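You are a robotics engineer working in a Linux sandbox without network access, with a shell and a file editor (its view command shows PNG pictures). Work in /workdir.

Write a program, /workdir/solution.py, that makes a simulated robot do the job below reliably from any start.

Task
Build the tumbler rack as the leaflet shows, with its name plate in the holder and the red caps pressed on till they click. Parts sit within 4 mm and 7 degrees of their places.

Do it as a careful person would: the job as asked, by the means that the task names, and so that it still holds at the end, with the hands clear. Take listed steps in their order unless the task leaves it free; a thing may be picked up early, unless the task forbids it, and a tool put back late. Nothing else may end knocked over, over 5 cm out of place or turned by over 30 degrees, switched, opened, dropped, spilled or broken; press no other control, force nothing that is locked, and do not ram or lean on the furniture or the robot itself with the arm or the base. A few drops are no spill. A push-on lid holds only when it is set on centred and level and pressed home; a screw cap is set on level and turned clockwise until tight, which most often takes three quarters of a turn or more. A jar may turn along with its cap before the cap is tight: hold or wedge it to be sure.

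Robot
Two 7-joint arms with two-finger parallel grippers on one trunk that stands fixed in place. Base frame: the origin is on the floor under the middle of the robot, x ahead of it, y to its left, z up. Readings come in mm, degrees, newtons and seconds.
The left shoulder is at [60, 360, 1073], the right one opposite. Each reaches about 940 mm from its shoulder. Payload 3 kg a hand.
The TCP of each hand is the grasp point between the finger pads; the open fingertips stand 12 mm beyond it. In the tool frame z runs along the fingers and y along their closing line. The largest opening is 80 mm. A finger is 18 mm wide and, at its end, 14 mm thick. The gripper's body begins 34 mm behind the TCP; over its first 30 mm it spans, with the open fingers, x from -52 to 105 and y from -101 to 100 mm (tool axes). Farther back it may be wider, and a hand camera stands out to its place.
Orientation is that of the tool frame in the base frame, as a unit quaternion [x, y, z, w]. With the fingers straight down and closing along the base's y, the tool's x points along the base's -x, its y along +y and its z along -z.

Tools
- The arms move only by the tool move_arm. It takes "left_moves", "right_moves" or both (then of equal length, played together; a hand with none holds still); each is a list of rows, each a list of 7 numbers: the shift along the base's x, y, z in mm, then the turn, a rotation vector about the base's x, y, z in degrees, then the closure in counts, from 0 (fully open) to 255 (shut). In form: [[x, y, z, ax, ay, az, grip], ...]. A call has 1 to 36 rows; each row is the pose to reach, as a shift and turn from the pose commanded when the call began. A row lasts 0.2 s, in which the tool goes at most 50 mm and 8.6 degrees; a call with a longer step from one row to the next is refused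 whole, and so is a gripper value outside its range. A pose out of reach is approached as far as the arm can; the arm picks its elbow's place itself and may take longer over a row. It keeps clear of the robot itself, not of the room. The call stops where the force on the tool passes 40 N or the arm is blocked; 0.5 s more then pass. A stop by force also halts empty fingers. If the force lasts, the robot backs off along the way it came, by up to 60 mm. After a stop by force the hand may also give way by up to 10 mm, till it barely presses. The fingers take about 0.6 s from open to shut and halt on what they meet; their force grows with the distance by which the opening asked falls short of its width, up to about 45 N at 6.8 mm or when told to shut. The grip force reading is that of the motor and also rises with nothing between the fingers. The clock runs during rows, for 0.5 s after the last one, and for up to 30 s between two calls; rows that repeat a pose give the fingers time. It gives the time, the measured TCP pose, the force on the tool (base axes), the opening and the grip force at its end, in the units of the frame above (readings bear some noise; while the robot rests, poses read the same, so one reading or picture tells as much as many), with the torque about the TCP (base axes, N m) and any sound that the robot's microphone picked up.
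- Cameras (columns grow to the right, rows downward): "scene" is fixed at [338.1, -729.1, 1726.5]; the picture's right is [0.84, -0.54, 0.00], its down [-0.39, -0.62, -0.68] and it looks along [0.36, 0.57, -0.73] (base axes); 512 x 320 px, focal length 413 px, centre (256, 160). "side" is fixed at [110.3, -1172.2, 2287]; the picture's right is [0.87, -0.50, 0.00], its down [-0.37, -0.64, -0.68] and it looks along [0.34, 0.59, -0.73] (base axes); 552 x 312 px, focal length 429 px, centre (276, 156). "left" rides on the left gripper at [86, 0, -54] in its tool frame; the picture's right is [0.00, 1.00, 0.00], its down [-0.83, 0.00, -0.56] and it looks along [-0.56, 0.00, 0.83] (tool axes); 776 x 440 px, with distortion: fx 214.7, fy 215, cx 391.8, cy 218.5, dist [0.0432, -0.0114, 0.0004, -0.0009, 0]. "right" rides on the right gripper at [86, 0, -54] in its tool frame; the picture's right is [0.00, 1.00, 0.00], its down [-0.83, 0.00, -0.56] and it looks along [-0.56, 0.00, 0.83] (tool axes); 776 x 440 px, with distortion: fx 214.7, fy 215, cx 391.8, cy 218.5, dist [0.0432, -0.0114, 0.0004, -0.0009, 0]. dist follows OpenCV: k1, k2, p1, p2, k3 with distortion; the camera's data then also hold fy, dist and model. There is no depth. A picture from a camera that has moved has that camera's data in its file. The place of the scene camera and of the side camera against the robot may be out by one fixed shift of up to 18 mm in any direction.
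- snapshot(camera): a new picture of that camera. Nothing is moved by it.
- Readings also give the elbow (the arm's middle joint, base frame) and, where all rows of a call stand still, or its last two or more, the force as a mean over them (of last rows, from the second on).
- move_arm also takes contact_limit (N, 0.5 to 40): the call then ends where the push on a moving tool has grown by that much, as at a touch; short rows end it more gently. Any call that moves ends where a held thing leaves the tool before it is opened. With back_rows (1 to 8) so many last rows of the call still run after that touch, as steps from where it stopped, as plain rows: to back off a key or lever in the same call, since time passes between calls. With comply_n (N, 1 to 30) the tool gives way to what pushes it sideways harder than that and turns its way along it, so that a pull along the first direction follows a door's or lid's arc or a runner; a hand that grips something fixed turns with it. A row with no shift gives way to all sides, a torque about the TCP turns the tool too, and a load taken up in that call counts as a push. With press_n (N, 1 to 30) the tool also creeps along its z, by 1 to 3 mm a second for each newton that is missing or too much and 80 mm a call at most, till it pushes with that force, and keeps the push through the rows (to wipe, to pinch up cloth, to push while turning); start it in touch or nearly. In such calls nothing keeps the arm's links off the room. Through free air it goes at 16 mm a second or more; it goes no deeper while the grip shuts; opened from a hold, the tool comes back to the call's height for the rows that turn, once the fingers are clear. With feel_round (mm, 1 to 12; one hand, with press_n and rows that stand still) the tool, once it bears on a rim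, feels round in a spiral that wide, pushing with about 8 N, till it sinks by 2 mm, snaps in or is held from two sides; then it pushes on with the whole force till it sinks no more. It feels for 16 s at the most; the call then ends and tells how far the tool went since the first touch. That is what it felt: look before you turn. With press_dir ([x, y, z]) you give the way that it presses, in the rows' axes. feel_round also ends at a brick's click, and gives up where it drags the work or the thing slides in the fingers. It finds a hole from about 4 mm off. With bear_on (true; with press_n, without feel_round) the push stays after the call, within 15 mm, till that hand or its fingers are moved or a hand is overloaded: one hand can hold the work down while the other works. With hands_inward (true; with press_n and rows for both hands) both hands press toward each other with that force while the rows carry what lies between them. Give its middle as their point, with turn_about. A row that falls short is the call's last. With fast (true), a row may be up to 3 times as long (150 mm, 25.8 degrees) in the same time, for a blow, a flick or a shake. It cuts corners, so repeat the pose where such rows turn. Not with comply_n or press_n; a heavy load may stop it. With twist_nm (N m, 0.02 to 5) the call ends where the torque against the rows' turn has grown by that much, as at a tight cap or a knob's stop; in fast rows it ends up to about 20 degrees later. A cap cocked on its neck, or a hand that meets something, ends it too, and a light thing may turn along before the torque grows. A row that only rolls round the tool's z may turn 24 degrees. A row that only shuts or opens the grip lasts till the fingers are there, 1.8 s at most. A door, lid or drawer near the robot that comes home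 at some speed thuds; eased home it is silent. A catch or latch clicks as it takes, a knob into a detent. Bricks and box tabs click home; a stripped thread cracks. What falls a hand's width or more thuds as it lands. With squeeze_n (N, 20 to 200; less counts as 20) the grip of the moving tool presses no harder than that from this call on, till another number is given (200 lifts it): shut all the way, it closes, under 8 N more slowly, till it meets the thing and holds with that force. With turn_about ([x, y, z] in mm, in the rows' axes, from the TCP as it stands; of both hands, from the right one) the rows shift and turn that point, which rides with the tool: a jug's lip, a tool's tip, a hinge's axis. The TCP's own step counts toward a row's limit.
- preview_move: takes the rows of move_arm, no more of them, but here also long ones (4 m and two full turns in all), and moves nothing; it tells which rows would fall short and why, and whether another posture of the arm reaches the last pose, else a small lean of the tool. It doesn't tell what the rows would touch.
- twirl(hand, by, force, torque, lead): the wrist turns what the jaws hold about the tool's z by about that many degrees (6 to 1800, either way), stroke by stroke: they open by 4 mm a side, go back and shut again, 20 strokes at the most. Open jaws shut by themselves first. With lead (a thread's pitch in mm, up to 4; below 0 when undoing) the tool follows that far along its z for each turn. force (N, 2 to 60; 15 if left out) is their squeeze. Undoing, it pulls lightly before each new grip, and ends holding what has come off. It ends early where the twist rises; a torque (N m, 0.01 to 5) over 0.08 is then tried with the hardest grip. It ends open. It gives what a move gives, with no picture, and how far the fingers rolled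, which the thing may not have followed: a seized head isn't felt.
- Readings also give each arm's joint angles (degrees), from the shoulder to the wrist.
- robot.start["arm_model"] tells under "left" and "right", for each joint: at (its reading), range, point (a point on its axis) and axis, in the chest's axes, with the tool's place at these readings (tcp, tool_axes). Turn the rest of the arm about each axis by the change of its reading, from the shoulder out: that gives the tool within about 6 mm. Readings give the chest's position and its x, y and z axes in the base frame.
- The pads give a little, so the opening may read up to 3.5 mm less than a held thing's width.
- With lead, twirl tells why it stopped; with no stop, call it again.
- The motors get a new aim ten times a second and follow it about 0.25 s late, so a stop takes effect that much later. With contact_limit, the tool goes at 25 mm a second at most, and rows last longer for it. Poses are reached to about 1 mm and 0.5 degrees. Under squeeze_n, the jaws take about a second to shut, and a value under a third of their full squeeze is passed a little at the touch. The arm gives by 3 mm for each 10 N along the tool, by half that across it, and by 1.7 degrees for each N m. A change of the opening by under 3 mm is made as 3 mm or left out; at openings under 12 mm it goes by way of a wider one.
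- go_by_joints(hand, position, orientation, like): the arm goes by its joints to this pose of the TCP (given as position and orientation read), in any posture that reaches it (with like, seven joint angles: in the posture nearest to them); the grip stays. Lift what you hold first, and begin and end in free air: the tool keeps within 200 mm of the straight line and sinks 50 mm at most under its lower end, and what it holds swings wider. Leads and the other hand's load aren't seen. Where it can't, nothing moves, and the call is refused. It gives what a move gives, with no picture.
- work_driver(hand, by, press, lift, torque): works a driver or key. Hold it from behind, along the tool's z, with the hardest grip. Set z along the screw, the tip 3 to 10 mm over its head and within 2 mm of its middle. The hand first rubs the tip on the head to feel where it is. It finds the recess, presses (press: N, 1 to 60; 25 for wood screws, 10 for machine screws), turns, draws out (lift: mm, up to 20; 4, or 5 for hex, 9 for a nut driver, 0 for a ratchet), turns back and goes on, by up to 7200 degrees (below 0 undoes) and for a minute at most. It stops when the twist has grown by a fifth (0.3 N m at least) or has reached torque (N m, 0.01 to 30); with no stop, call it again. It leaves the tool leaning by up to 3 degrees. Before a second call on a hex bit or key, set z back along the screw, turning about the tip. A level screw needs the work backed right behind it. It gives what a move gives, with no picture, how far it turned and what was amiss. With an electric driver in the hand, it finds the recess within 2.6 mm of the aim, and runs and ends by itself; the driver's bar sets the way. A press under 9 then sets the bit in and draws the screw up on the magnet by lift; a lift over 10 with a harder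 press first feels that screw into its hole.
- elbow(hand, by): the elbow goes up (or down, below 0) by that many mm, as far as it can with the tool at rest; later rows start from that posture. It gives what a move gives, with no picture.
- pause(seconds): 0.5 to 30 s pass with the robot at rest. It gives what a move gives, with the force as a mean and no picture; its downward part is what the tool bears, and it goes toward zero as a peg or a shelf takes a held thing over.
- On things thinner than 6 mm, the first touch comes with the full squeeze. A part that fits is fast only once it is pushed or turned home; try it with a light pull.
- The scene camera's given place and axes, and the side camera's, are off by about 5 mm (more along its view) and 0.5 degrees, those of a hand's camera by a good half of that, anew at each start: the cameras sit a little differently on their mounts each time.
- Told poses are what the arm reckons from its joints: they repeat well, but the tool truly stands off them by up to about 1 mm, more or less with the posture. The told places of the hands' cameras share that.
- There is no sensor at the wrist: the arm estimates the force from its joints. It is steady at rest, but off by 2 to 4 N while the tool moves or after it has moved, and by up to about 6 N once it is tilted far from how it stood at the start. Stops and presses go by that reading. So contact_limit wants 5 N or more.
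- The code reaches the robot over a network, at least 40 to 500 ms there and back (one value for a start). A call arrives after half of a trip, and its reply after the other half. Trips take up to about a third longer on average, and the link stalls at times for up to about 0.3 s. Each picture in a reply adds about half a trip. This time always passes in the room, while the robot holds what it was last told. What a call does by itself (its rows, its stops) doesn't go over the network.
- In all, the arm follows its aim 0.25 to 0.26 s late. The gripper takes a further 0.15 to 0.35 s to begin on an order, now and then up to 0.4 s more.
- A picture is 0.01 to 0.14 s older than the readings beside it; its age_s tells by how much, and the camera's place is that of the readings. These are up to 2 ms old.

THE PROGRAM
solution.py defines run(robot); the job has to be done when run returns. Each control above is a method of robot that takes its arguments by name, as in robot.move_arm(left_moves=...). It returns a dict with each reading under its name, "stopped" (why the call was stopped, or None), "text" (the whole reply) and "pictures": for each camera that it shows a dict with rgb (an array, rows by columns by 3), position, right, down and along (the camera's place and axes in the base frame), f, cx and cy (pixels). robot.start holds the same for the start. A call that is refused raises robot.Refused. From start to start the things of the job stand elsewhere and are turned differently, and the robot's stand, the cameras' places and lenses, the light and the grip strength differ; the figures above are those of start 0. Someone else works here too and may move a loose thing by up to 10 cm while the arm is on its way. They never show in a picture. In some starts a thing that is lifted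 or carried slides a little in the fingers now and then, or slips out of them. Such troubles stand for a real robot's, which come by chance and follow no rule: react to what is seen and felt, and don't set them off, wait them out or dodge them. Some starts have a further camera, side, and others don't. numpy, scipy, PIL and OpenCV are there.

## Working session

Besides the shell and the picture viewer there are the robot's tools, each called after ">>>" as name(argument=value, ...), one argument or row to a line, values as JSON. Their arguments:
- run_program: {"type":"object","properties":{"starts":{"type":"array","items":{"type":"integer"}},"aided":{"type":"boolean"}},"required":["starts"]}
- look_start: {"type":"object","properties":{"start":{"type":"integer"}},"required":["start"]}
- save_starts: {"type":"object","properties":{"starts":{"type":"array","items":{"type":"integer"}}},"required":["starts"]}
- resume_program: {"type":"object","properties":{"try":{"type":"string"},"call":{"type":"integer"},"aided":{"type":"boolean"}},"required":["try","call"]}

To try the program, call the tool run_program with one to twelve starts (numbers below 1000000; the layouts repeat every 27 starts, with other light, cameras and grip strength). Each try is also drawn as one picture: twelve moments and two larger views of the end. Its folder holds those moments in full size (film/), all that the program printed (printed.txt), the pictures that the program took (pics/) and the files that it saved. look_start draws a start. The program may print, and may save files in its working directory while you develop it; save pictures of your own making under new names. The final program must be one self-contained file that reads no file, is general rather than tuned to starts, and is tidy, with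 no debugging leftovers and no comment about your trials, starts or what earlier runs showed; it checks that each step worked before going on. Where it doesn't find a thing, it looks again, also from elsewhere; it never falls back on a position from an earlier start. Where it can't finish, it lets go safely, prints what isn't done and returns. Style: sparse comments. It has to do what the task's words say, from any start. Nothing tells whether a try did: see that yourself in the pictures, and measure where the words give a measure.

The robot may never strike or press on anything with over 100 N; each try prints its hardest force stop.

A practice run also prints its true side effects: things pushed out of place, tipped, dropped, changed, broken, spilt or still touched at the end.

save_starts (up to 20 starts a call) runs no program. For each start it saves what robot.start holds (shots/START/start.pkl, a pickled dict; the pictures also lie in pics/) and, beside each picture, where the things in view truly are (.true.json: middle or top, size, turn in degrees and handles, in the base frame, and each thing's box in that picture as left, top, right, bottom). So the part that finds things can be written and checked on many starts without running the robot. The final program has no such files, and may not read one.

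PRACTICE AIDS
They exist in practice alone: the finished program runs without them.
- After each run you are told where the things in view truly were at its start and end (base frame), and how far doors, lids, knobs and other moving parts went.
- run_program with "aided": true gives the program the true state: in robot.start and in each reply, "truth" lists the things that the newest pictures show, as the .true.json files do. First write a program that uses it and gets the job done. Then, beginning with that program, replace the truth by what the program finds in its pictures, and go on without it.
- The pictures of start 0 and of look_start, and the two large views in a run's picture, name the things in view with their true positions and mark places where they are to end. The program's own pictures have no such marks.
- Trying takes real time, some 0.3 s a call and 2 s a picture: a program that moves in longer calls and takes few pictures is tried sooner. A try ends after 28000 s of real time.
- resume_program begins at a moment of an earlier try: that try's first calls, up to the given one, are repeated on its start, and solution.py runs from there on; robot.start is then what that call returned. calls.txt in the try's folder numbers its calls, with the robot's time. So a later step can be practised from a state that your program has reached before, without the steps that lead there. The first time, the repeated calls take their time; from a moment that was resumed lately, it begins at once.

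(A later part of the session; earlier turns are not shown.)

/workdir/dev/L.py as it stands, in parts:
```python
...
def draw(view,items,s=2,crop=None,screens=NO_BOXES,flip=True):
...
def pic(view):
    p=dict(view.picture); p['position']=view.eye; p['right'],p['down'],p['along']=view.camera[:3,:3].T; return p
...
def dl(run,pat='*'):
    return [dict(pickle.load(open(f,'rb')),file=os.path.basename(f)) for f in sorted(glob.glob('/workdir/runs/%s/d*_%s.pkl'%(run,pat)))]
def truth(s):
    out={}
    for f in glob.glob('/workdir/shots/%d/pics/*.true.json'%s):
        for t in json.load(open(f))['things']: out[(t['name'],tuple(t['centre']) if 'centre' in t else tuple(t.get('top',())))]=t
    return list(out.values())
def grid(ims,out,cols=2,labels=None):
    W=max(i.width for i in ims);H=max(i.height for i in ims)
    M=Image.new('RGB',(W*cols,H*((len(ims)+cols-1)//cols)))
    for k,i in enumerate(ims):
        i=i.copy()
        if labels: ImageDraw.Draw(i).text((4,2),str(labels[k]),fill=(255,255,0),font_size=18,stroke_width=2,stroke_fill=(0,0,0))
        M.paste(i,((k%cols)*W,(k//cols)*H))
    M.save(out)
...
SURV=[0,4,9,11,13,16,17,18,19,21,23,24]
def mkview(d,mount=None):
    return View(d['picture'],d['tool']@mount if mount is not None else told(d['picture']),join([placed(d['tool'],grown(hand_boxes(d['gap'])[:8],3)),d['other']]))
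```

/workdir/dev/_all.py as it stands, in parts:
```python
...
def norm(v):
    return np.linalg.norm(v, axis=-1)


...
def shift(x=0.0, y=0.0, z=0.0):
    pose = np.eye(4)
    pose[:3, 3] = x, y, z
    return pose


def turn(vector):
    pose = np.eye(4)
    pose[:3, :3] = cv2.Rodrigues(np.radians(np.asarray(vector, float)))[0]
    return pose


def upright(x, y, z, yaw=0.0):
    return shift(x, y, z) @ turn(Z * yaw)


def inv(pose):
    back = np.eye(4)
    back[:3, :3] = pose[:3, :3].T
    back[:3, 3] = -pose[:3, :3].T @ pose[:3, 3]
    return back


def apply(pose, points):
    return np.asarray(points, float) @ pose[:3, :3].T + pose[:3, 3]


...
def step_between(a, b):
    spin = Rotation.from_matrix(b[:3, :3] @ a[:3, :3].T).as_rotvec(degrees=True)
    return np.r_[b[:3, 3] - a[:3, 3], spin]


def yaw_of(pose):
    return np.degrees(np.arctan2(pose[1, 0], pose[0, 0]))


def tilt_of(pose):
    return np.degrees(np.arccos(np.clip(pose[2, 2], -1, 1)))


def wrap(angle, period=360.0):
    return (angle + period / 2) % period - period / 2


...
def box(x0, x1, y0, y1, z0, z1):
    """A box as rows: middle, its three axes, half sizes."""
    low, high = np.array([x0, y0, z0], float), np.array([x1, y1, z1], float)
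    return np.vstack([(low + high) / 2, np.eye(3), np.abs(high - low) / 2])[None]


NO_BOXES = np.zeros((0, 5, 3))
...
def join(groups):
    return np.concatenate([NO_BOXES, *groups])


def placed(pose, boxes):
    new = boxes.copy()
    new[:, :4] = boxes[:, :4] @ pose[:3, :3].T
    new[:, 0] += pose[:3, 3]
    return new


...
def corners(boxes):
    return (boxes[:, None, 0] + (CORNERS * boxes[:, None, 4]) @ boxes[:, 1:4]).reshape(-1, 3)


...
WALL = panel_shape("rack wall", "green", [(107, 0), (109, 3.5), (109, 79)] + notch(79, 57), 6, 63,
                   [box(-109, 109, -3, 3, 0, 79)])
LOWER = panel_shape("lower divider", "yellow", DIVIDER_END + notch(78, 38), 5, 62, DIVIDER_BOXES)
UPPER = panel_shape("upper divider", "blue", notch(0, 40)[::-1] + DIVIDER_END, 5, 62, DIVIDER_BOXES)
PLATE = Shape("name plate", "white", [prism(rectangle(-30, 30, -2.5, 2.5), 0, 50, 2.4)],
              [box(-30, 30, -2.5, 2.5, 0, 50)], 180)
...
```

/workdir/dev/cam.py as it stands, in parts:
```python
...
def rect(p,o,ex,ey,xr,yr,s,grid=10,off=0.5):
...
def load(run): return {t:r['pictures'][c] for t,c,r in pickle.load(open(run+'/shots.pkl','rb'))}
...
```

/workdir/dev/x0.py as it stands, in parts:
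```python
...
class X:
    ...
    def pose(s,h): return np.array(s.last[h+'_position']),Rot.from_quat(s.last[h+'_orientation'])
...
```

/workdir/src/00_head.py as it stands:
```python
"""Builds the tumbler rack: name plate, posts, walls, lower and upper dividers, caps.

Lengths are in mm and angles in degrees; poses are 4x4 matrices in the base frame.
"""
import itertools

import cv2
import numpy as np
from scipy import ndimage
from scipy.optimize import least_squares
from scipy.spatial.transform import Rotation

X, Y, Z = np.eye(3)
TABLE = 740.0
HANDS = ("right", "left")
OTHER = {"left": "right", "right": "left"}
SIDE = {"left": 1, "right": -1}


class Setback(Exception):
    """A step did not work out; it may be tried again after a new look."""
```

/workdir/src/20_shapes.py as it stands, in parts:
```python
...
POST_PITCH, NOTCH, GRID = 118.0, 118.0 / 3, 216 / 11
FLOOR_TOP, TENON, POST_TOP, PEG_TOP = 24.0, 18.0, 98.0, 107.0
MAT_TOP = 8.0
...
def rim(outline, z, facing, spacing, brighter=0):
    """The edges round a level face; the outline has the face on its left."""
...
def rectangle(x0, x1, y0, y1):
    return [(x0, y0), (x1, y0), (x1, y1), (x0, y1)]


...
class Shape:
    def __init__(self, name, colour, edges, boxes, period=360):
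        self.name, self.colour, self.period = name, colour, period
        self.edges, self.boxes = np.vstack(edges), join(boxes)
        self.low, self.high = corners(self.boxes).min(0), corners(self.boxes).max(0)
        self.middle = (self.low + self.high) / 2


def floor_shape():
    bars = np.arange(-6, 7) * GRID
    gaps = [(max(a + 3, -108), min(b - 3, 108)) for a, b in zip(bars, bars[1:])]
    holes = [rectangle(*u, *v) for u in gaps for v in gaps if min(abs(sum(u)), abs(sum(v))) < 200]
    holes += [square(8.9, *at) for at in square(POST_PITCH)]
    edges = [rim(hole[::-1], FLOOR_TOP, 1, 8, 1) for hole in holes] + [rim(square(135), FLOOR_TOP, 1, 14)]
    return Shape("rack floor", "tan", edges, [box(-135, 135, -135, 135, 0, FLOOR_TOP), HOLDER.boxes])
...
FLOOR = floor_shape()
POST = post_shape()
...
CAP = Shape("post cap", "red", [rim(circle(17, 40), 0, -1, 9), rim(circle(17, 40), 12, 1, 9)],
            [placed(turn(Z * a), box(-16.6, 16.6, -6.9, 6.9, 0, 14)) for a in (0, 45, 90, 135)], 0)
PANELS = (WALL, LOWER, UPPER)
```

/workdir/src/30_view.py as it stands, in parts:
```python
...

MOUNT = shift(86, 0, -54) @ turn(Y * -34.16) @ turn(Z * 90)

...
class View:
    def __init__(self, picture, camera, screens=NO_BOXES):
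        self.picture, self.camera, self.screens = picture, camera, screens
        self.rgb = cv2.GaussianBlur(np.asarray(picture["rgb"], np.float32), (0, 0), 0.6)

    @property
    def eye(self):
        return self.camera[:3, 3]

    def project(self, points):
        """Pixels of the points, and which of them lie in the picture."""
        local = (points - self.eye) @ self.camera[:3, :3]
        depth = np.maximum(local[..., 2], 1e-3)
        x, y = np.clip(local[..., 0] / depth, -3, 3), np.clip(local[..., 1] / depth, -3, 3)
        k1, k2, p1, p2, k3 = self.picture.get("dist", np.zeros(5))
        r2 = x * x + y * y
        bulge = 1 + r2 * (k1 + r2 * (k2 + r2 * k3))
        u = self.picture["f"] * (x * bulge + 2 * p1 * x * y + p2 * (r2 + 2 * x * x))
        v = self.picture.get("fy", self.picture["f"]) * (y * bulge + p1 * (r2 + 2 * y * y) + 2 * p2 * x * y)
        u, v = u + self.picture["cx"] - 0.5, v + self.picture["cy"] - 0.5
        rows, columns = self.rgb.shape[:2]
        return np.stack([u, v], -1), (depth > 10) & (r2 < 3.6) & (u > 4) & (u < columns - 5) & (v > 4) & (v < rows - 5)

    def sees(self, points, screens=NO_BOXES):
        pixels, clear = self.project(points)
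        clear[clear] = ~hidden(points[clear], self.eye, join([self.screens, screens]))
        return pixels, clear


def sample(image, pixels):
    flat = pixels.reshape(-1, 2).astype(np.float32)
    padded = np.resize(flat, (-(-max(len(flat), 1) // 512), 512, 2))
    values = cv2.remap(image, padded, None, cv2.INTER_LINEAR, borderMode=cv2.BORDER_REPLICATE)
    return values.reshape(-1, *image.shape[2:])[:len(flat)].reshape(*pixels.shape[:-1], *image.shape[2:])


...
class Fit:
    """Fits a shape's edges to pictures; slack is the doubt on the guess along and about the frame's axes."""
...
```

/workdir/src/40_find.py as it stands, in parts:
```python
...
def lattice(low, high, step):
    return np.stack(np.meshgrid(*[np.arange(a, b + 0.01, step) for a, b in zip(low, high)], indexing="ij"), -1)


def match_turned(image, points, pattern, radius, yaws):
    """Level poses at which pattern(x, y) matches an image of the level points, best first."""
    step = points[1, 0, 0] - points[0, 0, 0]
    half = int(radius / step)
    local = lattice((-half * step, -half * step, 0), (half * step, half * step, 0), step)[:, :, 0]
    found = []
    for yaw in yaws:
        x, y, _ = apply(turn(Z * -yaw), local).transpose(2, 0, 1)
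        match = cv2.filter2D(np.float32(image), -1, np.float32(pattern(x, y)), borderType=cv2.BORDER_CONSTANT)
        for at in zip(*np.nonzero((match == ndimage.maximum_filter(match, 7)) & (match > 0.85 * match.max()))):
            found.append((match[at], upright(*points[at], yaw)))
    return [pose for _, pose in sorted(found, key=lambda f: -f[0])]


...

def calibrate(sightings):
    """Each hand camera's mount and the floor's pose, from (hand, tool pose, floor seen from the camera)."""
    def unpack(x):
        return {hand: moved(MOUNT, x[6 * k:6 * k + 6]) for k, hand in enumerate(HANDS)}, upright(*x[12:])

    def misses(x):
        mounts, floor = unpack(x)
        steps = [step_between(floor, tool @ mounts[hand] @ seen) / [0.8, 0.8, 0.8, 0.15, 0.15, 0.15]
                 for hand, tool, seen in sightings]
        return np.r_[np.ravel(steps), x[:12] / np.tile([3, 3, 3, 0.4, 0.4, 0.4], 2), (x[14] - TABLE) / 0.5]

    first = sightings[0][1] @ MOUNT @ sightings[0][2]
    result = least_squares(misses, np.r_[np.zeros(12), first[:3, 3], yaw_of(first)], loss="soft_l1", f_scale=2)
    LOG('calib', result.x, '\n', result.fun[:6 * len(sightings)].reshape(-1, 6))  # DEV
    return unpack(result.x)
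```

View /workdir/v/a.png

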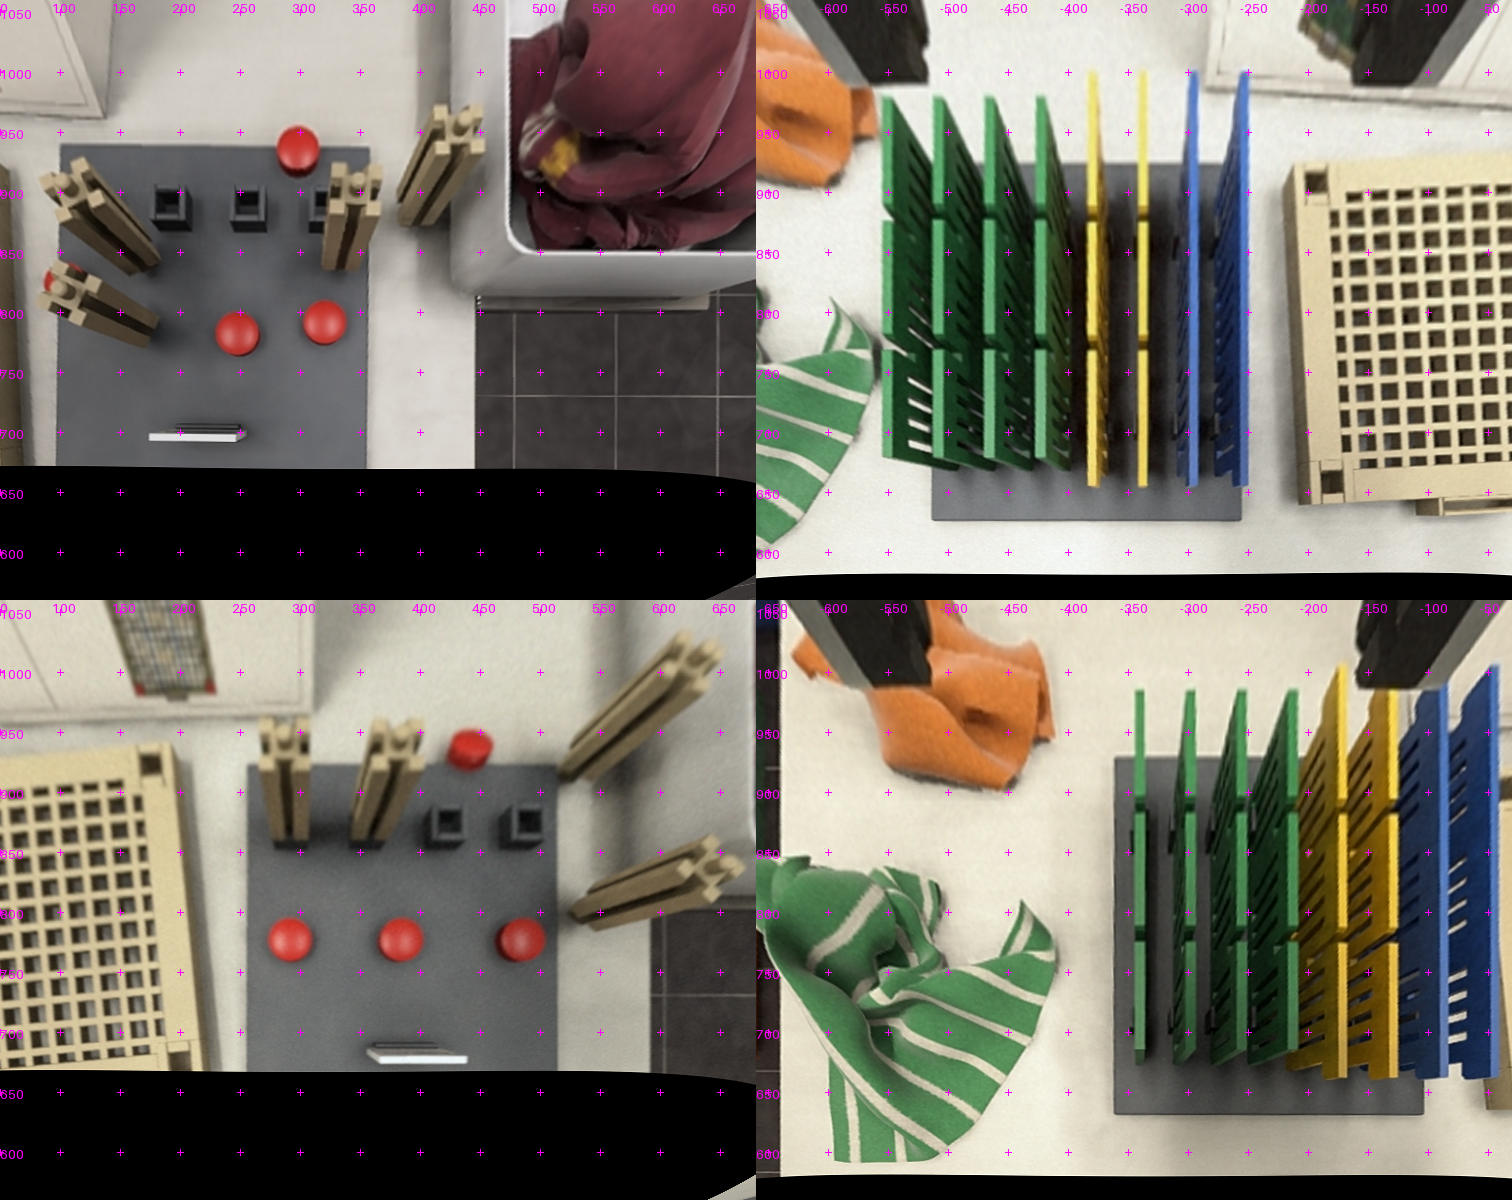

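```bash
cd /workdir && python3 - <<'EOF'
p='/workdir/src/30_view.py'; s=open(p).read()
s=s.replace('''MOUNT = shift''','''COLOURS = {"tan": (40, 22, 0.13, 0.62), "red": (2, 13, 0.3, 1), "green": (135, 35, 0.25, 1),
           "yellow": (47, 14, 0.5, 1), "blue": (220, 25, 0.3, 1)}  # hue, its spread, least and most saturation
MOUNT = shift''',1)
s=s.replace('''    @property
    def eye(self):''','''    @functools.cached_property
    def hsv(self):
        high, low = self.rgb.max(-1), self.rgb.min(-1)
        grey = self.rgb[(high < 235) & (high > 70) & (high - low < 0.2 * high)]
        cast = np.median(grey / grey.mean(-1, keepdims=True), 0) if len(grey) else 1
        return cv2.cvtColor(np.float32(self.rgb / cast / 255), cv2.COLOR_RGB2HSV).transpose(2, 0, 1)

    def mask(self, colour):
        hue, saturation, value = self.hsv
        middle, spread, least, most = COLOURS[colour]
        return (abs(wrap(hue - middle)) < spread) & (saturation > least) & (saturation <= most) & (value > 0.06)

    def outline(self, boxes):
        """The pixels that the boxes cover."""
        covered = np.zeros(self.rgb.shape[:2], np.uint8)
        for points in corners(boxes).reshape(-1, 8, 3):
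            points = np.linspace(points[:, None], points[None], 7).reshape(-1, 3)
            local = (points - self.eye) @ self.camera[:3, :3]
            ahead = points[local[:, 2] > 0.4 * norm(local)]
            if len(ahead):
                cv2.fillConvexPoly(covered, cv2.convexHull(np.int32(self.project(ahead)[0].round())), 1)
        return covered > 0

    @property
    def eye(self):''',1)
open(p,'w').write(s)
p='/workdir/src/00_head.py'; s=open(p).read()
s=s.replace('import itertools','import functools\nimport itertools')
open(p,'w').write(s)
p='/workdir/src/20_shapes.py'; s=open(p).read()
s=s.replace('''        self.middle = (self.low + self.high) / 2
''','''        self.middle = (self.low + self.high) / 2
        some = self.edges[np.linspace(0, len(self.edges) - 1, 48).astype(int)]
        self.skin = some[:, :3] - some[:, 6:9] - some[:, 9:12]

    def stances(self):
        """Its ways to rest, with its middle over the origin."""
        ways = [turn(X * angle) @ shift(*-self.middle) for angle in (0, 90)]
        return [shift(z=-apply(way, corners(self.boxes))[:, 2].min()) @ way for way in ways]
''')
s=s.replace('PANELS = (','''MAT = Shape("mat", None, [rim(rectangle(-148, 148, -128, 128), MAT_TOP, 1, 6, -1)], [box(-148, 148, -128, 128, 0, MAT_TOP)])
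PANELS = (''')
open(p,'w').write(s)
p='/workdir/src/40_find.py'; s=open(p).read()
a=s.index('def match_turned'); b=s.index('def calibrate')
s=s[:a]+'''def match_pattern(views, height, pattern, radius, yaws, across):
    """Poses on the table at which pattern(x, y) matches the pictures' contrast at a height, best first."""
    points = lattice((440, across[0], TABLE + height), (1020, across[1], TABLE + height), 2.0)[:, :, 0]
    contrast = 0
    for view in views:
        pixels, clear = view.sees(points)
        light = np.log(sample(view.rgb, pixels).mean(-1) + 15)
        contrast = contrast + np.clip(light - cv2.GaussianBlur(light, (0, 0), 5), -0.25, 0.25) * clear
    local = lattice((-radius, -radius, 0), (radius, radius, 0), 2.0)[:, :, 0]
    found = []
    for yaw in yaws:
        x, y, _ = apply(turn(Z * -yaw), local).transpose(2, 0, 1)
        match = cv2.filter2D(np.float32(contrast), -1, np.float32(pattern(x, y)), borderType=cv2.BORDER_CONSTANT)
        for at in np.argwhere((match == ndimage.maximum_filter(match, 7)) & (match >= 0.85 * match.max()))[:50]:
            found.append((match[tuple(at)], upright(*points[tuple(at)][:2], TABLE, yaw)))
    return [pose for _, pose in sorted(found, key=lambda f: -f[0])]


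def find_floor(view, shape=FLOOR, yaw=0.0):
    """Seeks the floor's grid all over one picture; its turn is found within 45 degrees of yaw."""
    def bars(x, y):
        waves = np.maximum(np.cos(x * 2 * np.pi / GRID), np.cos(y * 2 * np.pi / GRID))
        return (waves - 0.4) * (np.maximum(abs(x), abs(y)) < 108)

    def best_of(guesses):
        return max((Fit(shape, g, [view], (5, 5, 4, 0.5, 0.5, 2), reaches=(3, 2, 2)) for g in guesses),
                   key=lambda fit: fit.score * min(fit.count, 200))

    best = best_of(match_pattern([view], FLOOR_TOP, bars, 156, yaw + np.arange(-45, 45, 1.5), (-340, 340))[:6])
    for _ in range(3):
        best = best_of([best.pose @ shift(i * GRID, j * GRID) for i in (0, -1, 1) for j in (0, -1, 1)])
    return best


def find_mat(views, across, screens):
    def border(x, y):
        out = np.maximum(abs(x) - MAT.high[0], abs(y) - MAT.high[1])
        return np.sign(out) * (abs(out) < 8)

    guess = match_pattern(views, MAT_TOP, border, 206, np.arange(-16, 17, 2), across)[0]
    return Fit(MAT, guess, views, (4, 4, 0.1, 0.01, 0.01, 2), screens)


def find_table_corner(views):
    """The table's front right corner."""
    def corner(x, y):
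        within = np.minimum(x, y)
        return np.sign(within) * (abs(within) < 10)

    return match_pattern(views, 0, corner, 250, [0], (-720, -100))[0][:2, 3]


def evidence(view, colour, same, others):
    """Per pixel: whether it speaks for or against a further thing of that colour."""
    mask = view.mask(colour)
    unknown = view.outline(others) | (view.rgb.min(-1) > 250) & ndimage.binary_closing(mask, iterations=5)
    image = np.where(view.outline(join([same, view.screens])), 0, np.where(mask, 1, np.where(unknown, 0, -1.5)))
    return cv2.GaussianBlur(np.float32(image), (0, 0), 1.2)


def likely_poses(shape, views, images, low, high, count):
    """Poses, resting or leaning, in which the shape lies within its colour in all the pictures."""
    def votes(points):
        seen = [(view.project(points), image) for view, image in zip(views, images)]
        return sum(sample(image, pixels) * within for (pixels, within), image in seen)

    def rate(poses):
        return votes(shape.skin @ poses[:, :3, :3].transpose(0, 2, 1) + poses[:, None, :3, 3]).mean(1)

    random = np.random.default_rng(0)
    found = []
    for stance in shape.stances():
        feet = lattice(low, high, 4.0).reshape(-1, 3)
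        feet = feet[np.argsort(-votes(feet + apply(stance, shape.middle)))[:1500]]
        poses = np.tile(stance, (8000, 1, 1))
        poses[:, :3] = Rotation.from_rotvec(random.uniform(0, 7, (8000, 1)) * Z).as_matrix() @ poses[:, :3]
        poses[:, :3, 3] += random.choice(feet, 8000)
        poses = poses[np.argsort(-rate(poses))]
        for _ in range(count):
            if not len(poses):
                break
            best = poses[0] @ shift(*shape.middle)
            poses = poses[norm((poses @ np.r_[shape.middle, 1])[:, :3] - best[:3, 3]) > 28]
            for size in np.geomspace(4, 0.7, 12):
                tries = np.tile(best, (120, 1, 1))
                spins = Rotation.from_rotvec(random.normal(0, size / norm(shape.high - shape.middle), (119, 3)))
                tries[1:, :3, :3] = spins.as_matrix() @ best[:3, :3]
                tries[1:, :3, 3] += random.normal(0, size, (119, 3))
                rates = rate(tries @ shift(*-shape.middle)) - 0.5 * norm(tries[:, 2, :3] - stance[2, :3])
                best = tries[rates.argmax()]
            found.append((rates.max(), best @ shift(*-shape.middle)))
    return sorted(found, key=lambda f: -f[0])


'''+s[b:]
open(p,'w').write(s)
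EOF
cd dev && cat > t7.py <<'EOF'
from L import *
C=pickle.load(open('calib2.pkl','rb'))
ims=[]
for s in SURV:
    M,F=C[s]; D=dl('007_start%d'%s); V=[mkview(d,M[d['hand']]) for d in D]; T=truth(s)
    t=time.time(); fl=placed(F,FLOOR.boxes)
    r=find_mat(V,(-620,0),fl); l=find_mat(V,(0,620),fl); c=find_table_corner(V)
    print(s,'%.1fs'%(time.time()-t),'mats',r.pose[:2,3],'%.1f %.2f'%(yaw_of(r.pose),r.score),l.pose[:2,3],'%.1f %.2f'%(yaw_of(l.pose),l.score),'corner',c,
      'plate',[apply(inv(r.pose),x['centre']) for x in T if x['name']=='name plate'], 'panels',np.mean([apply(inv(l.pose),x['centre']) for x in T if x['size'][0] in (218,252)],0))
    R=[V[0],V[2],V[4]]; known=[]
    for sh in (POST,CAP):
        t=time.time()
        E=[evidence(v,sh.colour,fl if sh is POST else NO_BOXES,join(known)) for v in R]
        P=likely_poses(sh,R,E,(540,c[1],740),(990,100,748),6)
        tt=[x for x in T if x['name']==sh.name]; out=[]
        for rate,p in P[:8]:
            m=apply(p,sh.middle); e=min((m-x['centre'] for x in tt),key=norm)
            out.append('%.1f:%.0fmm/%.0f'%(rate,norm(e),tilt_of(p)))
        known+=[placed(p,sh.boxes) for _,p in P[:4]]
        print('   ',sh.name,'%.1fs'%(time.time()-t),*out)
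EOF
python3 t7.py
```

```text
0 0.7s mats [ 772.46 -285.62] 0.1 0.38 [780.47 328.33] -3.5 0.44 corner [ 540. -500.] plate [array([-87.46,   0.76,  32.96])] panels [ 3.2  11.76 47.45]
    corner post 0.4s 2.4:4mm/3 2.4:4mm/5 1.9:5mm/8 1.9:7mm/18 1.8:5mm/5 1.6:20mm/18 1.4:34mm/90 1.4:26mm/90
    post cap 0.3s 2.3:118mm/115 2.2:118mm/27 1.9:172mm/63 1.8:2mm/90 1.7:172mm/42 1.6:2mm/89 1.6:2mm/21 1.4:1mm/3
4 0.7s mats [ 786.09 -225.6 ] -0.5 0.38 [773.33 375.94] -0.1 0.38 corner [ 540. -448.] plate [array([-86.08,  -1.17,  32.98])] panels [ 1.65  8.56 47.54]
    corner post 0.4s 2.6:2mm/3 1.9:2mm/4 1.8:7mm/3 1.8:2mm/2 1.8:25mm/12 1.7:47mm/66 1.6:40mm/113 1.6:31mm/90
    post cap 0.3s 2.2:141mm/92 2.1:139mm/29 1.6:142mm/87 1.4:142mm/10 1.3:2mm/23 1.2:3mm/53 0.7:3mm/90 0.7:2mm/17
9 0.7s mats [ 778.01 -285.41] -2.6 0.39 [765.39 339.42] -3.1 0.38 corner [ 540. -500.] plate [array([-90.12,   0.28,  32.96])] panels [ 2.34  9.59 47.47]
    corner post 0.4s 2.7:6mm/2 2.7:4mm/2 2.7:26mm/90 2.7:23mm/89 2.6:6mm/1 2.6:5mm/1 2.6:22mm/90 2.5:32mm/90
    post cap 0.3s 1.9:140mm/61 1.8:139mm/39 1.6:65mm/90 1.6:2mm/90 1.5:4mm/35 1.5:1mm/25 1.4:5mm/44 1.4:64mm/26
11 0.7s mats [ 770.66 -286.11] 0.0 0.43 [768.21 345.13] -3.9 0.33 corner [ 538. -498.] plate [array([-85.66,   1.17,  33.04])] panels [ 2.52  4.04 47.55]
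    corner post 0.4s 2.6:1mm/3 2.5:2mm/4 2.4:43mm/4 2.4:40mm/91 2.3:40mm/90 2.0:9mm/0 2.0:10mm/9 1.9:3mm/4
    post cap 0.3s 2.2:60mm/91 2.0:61mm/30 1.9:173mm/60 1.8:173mm/44 1.7:2mm/90 1.7:10mm/92 1.5:3mm/20 1.4:2mm/23
13 0.7s mats [ 772.66 -285.31] -0.3 0.40 [771.41 331.19] -2.1 0.45 corner [ 540. -500.] plate [array([-87.66,  -0.12,  32.94])] panels [ 1.16  1.36 47.48]
    corner post 0.4s 2.7:1mm/2 2.2:3mm/7 2.2:3mm/7 2.0:3mm/4 1.6:35mm/81 1.5:3mm/1 1.5:5mm/5 1.3:118mm/101
    post cap 0.3s 2.4:124mm/100 2.3:50mm/108 2.3:49mm/30 2.3:124mm/28 1.8:1mm/28 1.7:1mm/87 1.5:0mm/7 1.2:4mm/91
16 0.7s mats [ 770.58 -234.34] -0.5 0.23 [773.6  331.53] -0.3 0.40 corner [ 538. -500.] plate [array([-85.13, -51.41,  32.99])] panels [ 1.38  2.97 47.5 ]
    corner post 0.4s 2.5:6mm/10 2.5:6mm/10 2.4:3mm/3 2.2:34mm/112 2.2:34mm/111 2.2:30mm/127 2.2:8mm/11 2.2:9mm/12
    post cap 0.3s 2.3:59mm/106 2.3:60mm/24 2.1:4mm/117 2.0:4mm/114 2.0:3mm/33 2.0:185mm/89 1.9:2mm/40 1.8:185mm/5
17 0.7s mats [ 774.97 -285.59] 0.1 0.37 [771.73 339.03] 1.1 0.46 corner [ 540. -500.] plate [array([-89.96,   0.72,  32.94])] panels [ 3.05  1.41 47.49]
    corner post 0.4s 2.6:1mm/4 2.5:2mm/1 2.0:3mm/5 2.0:2mm/4 1.8:24mm/28 1.6:16mm/90 1.6:30mm/89 1.6:15mm/94
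    post cap 0.3s 2.5:52mm/98 2.2:52mm/20 2.2:155mm/68 2.1:154mm/30 1.9:9mm/85 1.7:2mm/87 1.7:2mm/27 1.5:2mm/24
18 0.7s mats [ 771.16 -335.11] 0.0 0.45 [778.97 301.64] -5.1 0.39 corner [ 540. -548.] plate [array([-86.16,   0.17,  33.02])] panels [ 1.4   2.99 47.51]
    corner post 0.4s 2.1:6mm/5 1.5:3mm/5 1.3:4mm/7 1.2:39mm/90 1.1:29mm/126 1.0:10mm/10 1.0:43mm/67 1.0:29mm/113
    post cap 0.3s 1.9:65mm/19 1.8:65mm/78 1.7:2mm/25 1.6:1mm/90 1.4:125mm/18 1.3:125mm/74 1.3:4mm/25 1.1:4mm/47
19 0.7s mats [ 784.85 -240.2 ] -1.5 0.41 [765.43 400.71] -0.5 0.49 corner [ 540. -450.] plate [array([-86.88,  -0.14,  32.9 ])] panels [ 2.17  3.81 47.54]
    corner post 0.4s 2.6:8mm/8 2.4:24mm/19 2.4:6mm/7 1.8:43mm/57 1.8:37mm/89 1.8:26mm/90 1.6:3mm/4 1.4:12mm/2
    post cap 0.3s 2.0:114mm/90 2.0:113mm/36 1.9:60mm/90 1.9:58mm/12 1.7:4mm/89 1.5:1mm/16 0.4:16mm/97 0.4:20mm/0
21 0.7s mats [ 772.81 -285.17] 0.2 0.44 [778.37 347.83] -7.0 0.44 corner [ 540. -500.] plate [array([-87.81,   0.51,  32.97])] panels [ 3.15  2.07 47.47]
    corner post 0.4s 2.5:3mm/3 1.7:7mm/7 1.6:6mm/8 1.6:3mm/2 1.6:7mm/7 1.5:9mm/6 1.3:45mm/72 1.3:26mm/104
    post cap 0.3s 2.4:67mm/76 2.3:67mm/34 1.9:2mm/66 1.7:2mm/44 1.7:4mm/85 1.5:1mm/17 1.1:162mm/35 1.0:162mm/39
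23 0.6s mats [ 772.4  -385.88] 0.1 0.47 [778.37 219.21] -0.0 0.40 corner [ 540. -600.] plate [array([-87.4 ,   1.04,  33.  ])] panels [ 2.63 13.29 47.48]
    corner post 0.4s 2.7:2mm/2 2.6:1mm/6 2.2:3mm/11 2.1:3mm/8 2.0:9mm/6 2.0:8mm/2 1.9:53mm/105 1.9:61mm/70
    post cap 0.3s 2.4:89mm/99 2.4:162mm/22 2.3:89mm/29 2.3:161mm/90 2.2:2mm/31 2.2:3mm/80 1.4:2mm/33 1.0:169mm/90
24 0.7s mats [ 771.23 -284.71] -0.1 0.46 [775.66 328.04] -4.7 0.50 corner [ 540. -500.] plate [array([-86.23,  -0.42,  32.93])] panels [ 1.98 10.66 47.45]
    corner post 0.4s 2.7:38mm/84 2.7:2mm/2 2.7:28mm/95 2.6:3mm/9 2.6:5mm/3 2.3:35mm/92 2.3:59mm/87 2.2:31mm/89
    post cap 0.3s 2.3:100mm/21 2.2:100mm/90 1.9:183mm/63 1.7:184mm/47 1.7:2mm/90 1.5:2mm/18 0.8:8mm/94 0.7:6mm/26
```

```bash
cd /workdir/dev && cat > t8.py <<'EOF'
from L import *
import cam
C=pickle.load(open('calib2.pkl','rb'))
ims=[]
def crop(v,p,r):
    u=v.project(p[None])[0][0]; return (u[0]-r,u[1]-r,u[0]+r,u[1]+r)
for s in (4,21):
    M,F=C[s]; D=dl('007_start%d'%s); V=[mkview(d,M[d['hand']]) for d in D]; T=truth(s); R=[V[0],V[2],V[4]]
    for sh in (POST,CAP,PLATE,WALL,LOWER,UPPER):
        VV=R if sh not in PANELS else [V[1],V[3]]
        for n,x in enumerate([x for x in T if x['name']==sh.name]):
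            g=upright(*x['centre'][:2],x['foot_top_z'][0],x['yaw'])
            scr=join([placed(upright(*y['centre'][:2],y['foot_top_z'][0],y['yaw']),[q for q in (POST,CAP,PLATE)+PANELS if q.name==y['name']][0].boxes) for y in T if y is not x and y['name']!='rack floor'])
            f=Fit(sh,g,VV,(3,3,1,1,1,5),scr,reaches=(3,2))
            print(s,sh.name,'%.2f'%f.score,np.array(f.scores),f.count,step_between(g,f.pose))
            if n==0 and sh in (POST,CAP,PLATE):
                for v in (R[0],R[2]): 
                    r=45 if sh is not CAP else 22.5
                    ims.append(draw(v,[(sh,f.pose)],125/r,crop(v,apply(f.pose,sh.middle),r),scr))
    m=find_mat(V,(-620,0),NO_BOXES).pose
    for k,c in ((4,(148,128)),(4,(148,-128)),(0,(-148,128)),(0,(-148,-128)),(2,(-148,128)),(2,(-148,-128))):
        ims.append(cam.rect(pic(V[k]),apply(m,(0,0,8)),m[:3,1],m[:3,0],(c[1]-20,c[1]+20),(c[0]-20,c[0]+20),6,10))
grid(ims,'/workdir/v/a.png',6)
EOF
python3 t8.py
```

```text
4 corner post 0.79 [0.79 0.2  0.84] 299 [ 0.5   0.5  -0.75 -0.1  -0.05 -0.11]
4 corner post 0.76 [0.82 0.63 0.84] 528 [-0.74  0.22  0.72 -0.22 -0.1  -0.91]
4 corner post 0.89 [0.91 0.   0.88] 308 [ 0.21  0.16 -0.54 -0.01 -0.04 -0.12]
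4 corner post 0.84 [0.85 0.88 0.79] 503 [-0.65  1.17  0.64  0.17  0.12  0.41]
4 post cap 0.86 [0.89 0.   0.33] 41 [ 0.54  1.52 -0.02  0.01 -0.1  -0.  ]
4 post cap 0.76 [0.   0.57 0.95] 72 [ 0.97 -0.24  0.31 -0.07  0.04 -0.01]
4 name plate 0.73 [0.66 0.71 0.84] 361 [-0.3   1.19  0.   -0.1   0.3  -0.84]
4 rack wall 0.79 [0.84 0.75] 331 [ 1.32  0.7   0.48  0.36  0.15 -0.02]
4 rack wall 0.80 [0.85 0.75] 366 [ 1.18  0.49  0.78  0.34  0.1  -0.09]
4 rack wall 0.81 [0.86 0.78] 440 [ 0.63 -0.49  0.75 -0.37  0.23 -0.01]
4 rack wall 0.80 [0.85 0.77] 440 [ 1.1   0.42  0.46  0.19  0.11 -0.13]
4 lower divider 0.76 [0.9  0.64] 507 [ 1.15  0.1  -0.02 -0.02  0.22 -0.07]
4 lower divider 0.86 [0.86 0.86] 422 [ 1.44  0.68 -0.14  0.38  0.16 -0.12]
4 upper divider 0.74 [0.81 0.68] 495 [ 1.03 -0.16 -0.29 -0.21  0.17 -0.13]
4 upper divider 0.80 [0.82 0.79] 527 [ 1.09 -0.02 -0.26 -0.19 -0.02 -0.06]
21 corner post 0.71 [0.84 0.64 0.77] 359 [ 1.54 -0.06 -0.73  0.25 -0.54 -0.34]
21 corner post 0.68 [0.08 0.66 0.7 ] 360 [ 0.46 -0.03 -0.78  0.01 -0.05 -0.02]
21 corner post 0.71 [0.68 0.68 0.79] 269 [ 0.37 -0.88 -0.26 -0.41 -0.39 -0.74]
21 corner post 0.72 [0.77 0.57 0.83] 538 [ 0.56 -1.18 -0.62 -0.49 -0.21 -0.32]
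21 post cap 0.87 [0.86 0.   0.88] 76 [-0.18 -0.01 -0.02  0.04 -0.21  0.  ]
21 post cap 0.47 [0.37 0.4  0.65] 114 [ 0.06 -0.13  0.3   0.   -0.01  0.01]
21 name plate 0.75 [0.69 0.73 0.9 ] 361 [ 0.78 -0.66  0.04 -0.22 -1.02 -0.08]
21 rack wall 0.74 [0.77 0.73] 373 [-0.33  0.66  0.84  0.69  0.   -0.03]
21 rack wall 0.70 [0.75 0.67] 397 [-0.54  0.14  1.17  0.18  0.22  0.07]
21 rack wall 0.68 [0.79 0.62] 441 [-1.31 -0.21  1.2   0.45  0.09 -0.01]
21 rack wall 0.67 [0.75 0.62] 433 [-1.15 -0.58  1.07 -0.13  0.09 -0.1 ]
21 lower divider 0.78 [0.83 0.71] 397 [-0.43  0.34  0.73  0.42 -0.09 -0.13]
21 lower divider 0.65 [0.74 0.59] 473 [-0.97  0.03  1.14  0.16  0.08 -0.03]
21 upper divider 0.61 [0.64 0.59] 482 [-0.58 -1.08  0.89 -0.33  0.14 -0.03]
21 upper divider 0.67 [0.75 0.61] 540 [-0.43 -0.6   0.52 -0.26  0.27 -0.11]
```

View /workdir/v/a.png

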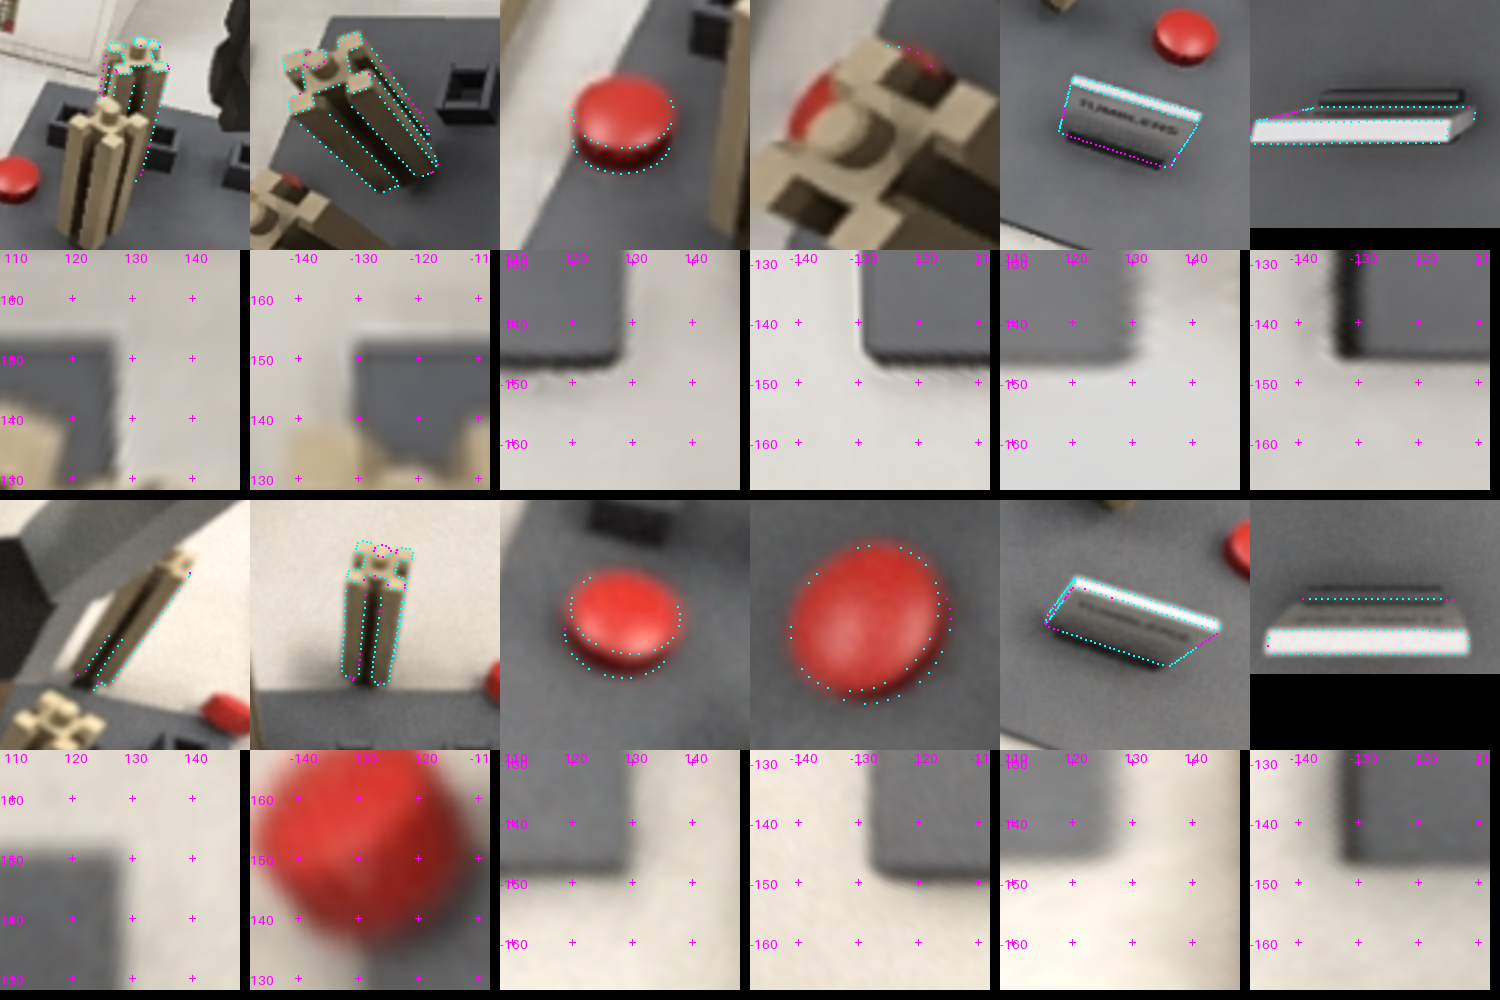

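```bash
cd /workdir/dev && df -h /workdir | tail -1; ls ../runs/007_start4/pics; cat ../runs/007_start4/calls.txt | cut -c1-200; cat > t9.py <<'EOF'
from L import *
import cam
C=pickle.load(open('calib2.pkl','rb'))
ims=[]
for s in (0,4,18,23):
    M,F=C[s]; D=dl('007_start%d'%s); V=[mkview(d,M[d['hand']]) for d in D]; c=find_table_corner(V)
    R=[V[2],V[4],V[0]]
    zs=np.arange(750,930,3.); cost=[]; cols=[]
    for z in zs:
        P=lattice((780,c[1]-200,z),(1080,c[1]+80,z),1.5)[:,:,0]
        A=[sample(v.rgb,v.project(P)[0]) for v in R]
        G=[np.log(a.mean(-1)+10) for a in A]; G=[g-cv2.GaussianBlur(g,(0,0),5) for g in G]; G=[g/np.sqrt(cv2.GaussianBlur(g*g,(0,0),5)+1e-4) for g in G]
        cost.append(cv2.GaussianBlur(G[0]*G[1]+G[1]*G[2]+G[0]*G[2],(0,0),5)); cols.append(A[1])
    cost=np.array(cost); k=cost.argmax(0); H=zs[k]; ok=cost.max(0)>1.0
    im=cv2.applyColorMap(np.uint8((H-750)/180*255),cv2.COLORMAP_JET)[...,::-1]*ok[...,None]
    ims.append(Image.fromarray(np.uint8(im[::-1,::-1])).resize((374,402)))
    print(s,'rim z',np.median(H[60:150,150:156]),np.median(H[22:28,30:120]))
    print(np.where(ok,H,0)[::-1,::-1][60:180:13,33::13].astype(int))
    ims.append(cam.rect(pic(V[4]),(0,c[1],825),-Y,X,(-80,200),(780,1080),1.33,40))
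grid(ims,'/workdir/v/a.png',4)
EOF
python3 t9.py
```

```text
/dev/vda        252G  1.9G   80G   3% /
000_left.json
000_left.png
000_right.json
000_right.png
000_scene.json
000_scene.png
000_side.json
000_side.png
002_right.json
002_right.png
003_left.json
003_left.png
006_right.json
006_right.png
007_left.json
007_left.png
009_right.json
009_right.png
1 1.5 s move_arm
2 1.8 s snapshot
3 2.4 s snapshot
4 5.1 s move_arm
5 5.5 s snapshot
6 6.0 s snapshot
7 8.3 s move_arm
8 8.7 s snapshot
0 rim z 825.0 825.0
[[  0   0   0   0   0 864 858 837   0   0   0   0]
 [  0   0 804 855   0 864   0 762   0 759 918   0]
 [  0 855   0 768   0   0   0 900 804 804   0   0]
 [825 816 846 888 882   0   0 903 807   0   0   0]
 [825   0   0   0   0   0 912   0   0   0   0   0]
 [  0   0 816 813 867   0   0 834   0   0   0   0]
 [  0   0 807 816 870   0   0 858   0   0   0   0]
 [822 777 807 831 801 804 816 816   0   0   0   0]
 [756   0   0   0   0   0   0 840   0   0   0   0]
 [  0 825 828 828 828 825   0   0   0 825 825   0]]
4 rim z 825.0 825.0
[[825 825   0   0 867   0 819   0   0   0   0 768]
 [  0   0 810 867 870   0   0 873 870   0   0   0]
 [  0   0   0 921 879   0 867 801 801 807   0 843]
 [825 816 846 870 882   0 852 804 825   0   0   0]
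 [825 921 849   0   0 873   0 831   0   0   0   0]
 [825 825   0 816   0   0 843   0   0   0   0   0]
 [  0 759 804 816 828 858   0 858 861   0   0   0]
 [783 777   0   0   0 807 813 813 867 813 807   0]
 [792   0   0   0   0   0   0   0 822   0   0   0]
 [  0 825 825 825 825 825 825 828 825 828   0   0]]
18 rim z 774.0 825.0
[[  0   0   0 855 864   0 861   0 750   0   0   0]
 [  0   0   0 855 873 882 894   0 888 783   0   0]
 [  0   0 819   0 876   0 897 894   0 777   0   0]
 [  0 813 864 870 882   0   0   0 810 810 810 906]
 [  0 816 855   0 789   0   0   0   0   0   0   0]
 [774   0 813 813 918   0   0   0   0   0   0   0]
 [771 819 816 813 825   0   0   0   0 822   0   0]
 [756 819 816   0 801 810 816   0   0   0   0   0]
 [750   0   0   0   0   0   0   0   0   0   0   0]
 [750 825 825 825   0   0 828 750   0   0   0   0]]
23 rim z 825.0 822.0
[[825 885 843 849 852 786   0 882   0 825   0 873]
 [  0   0 831 885 909 879   0 876   0   0   0   0]
 [  0 813 894   0 876   0   0   0   0   0   0 918]
 [  0   0   0   0   0 885   0   0 798   0 867   0]
 [825 822 846   0 912 882 783   0 834 915   0   0]
 [780   0 903 912 912   0   0 840 834   0   0   0]
 [750 822 822 918   0   0 864 858   0   0 765   0]
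 [825 822 846 783   0   0   0   0   0 780 774   0]
 [  0 825   0   0   0 861   0   0   0   0   0 864]
 [  0   0   0   0 825 750 825 822 825 825 825   0]]
```

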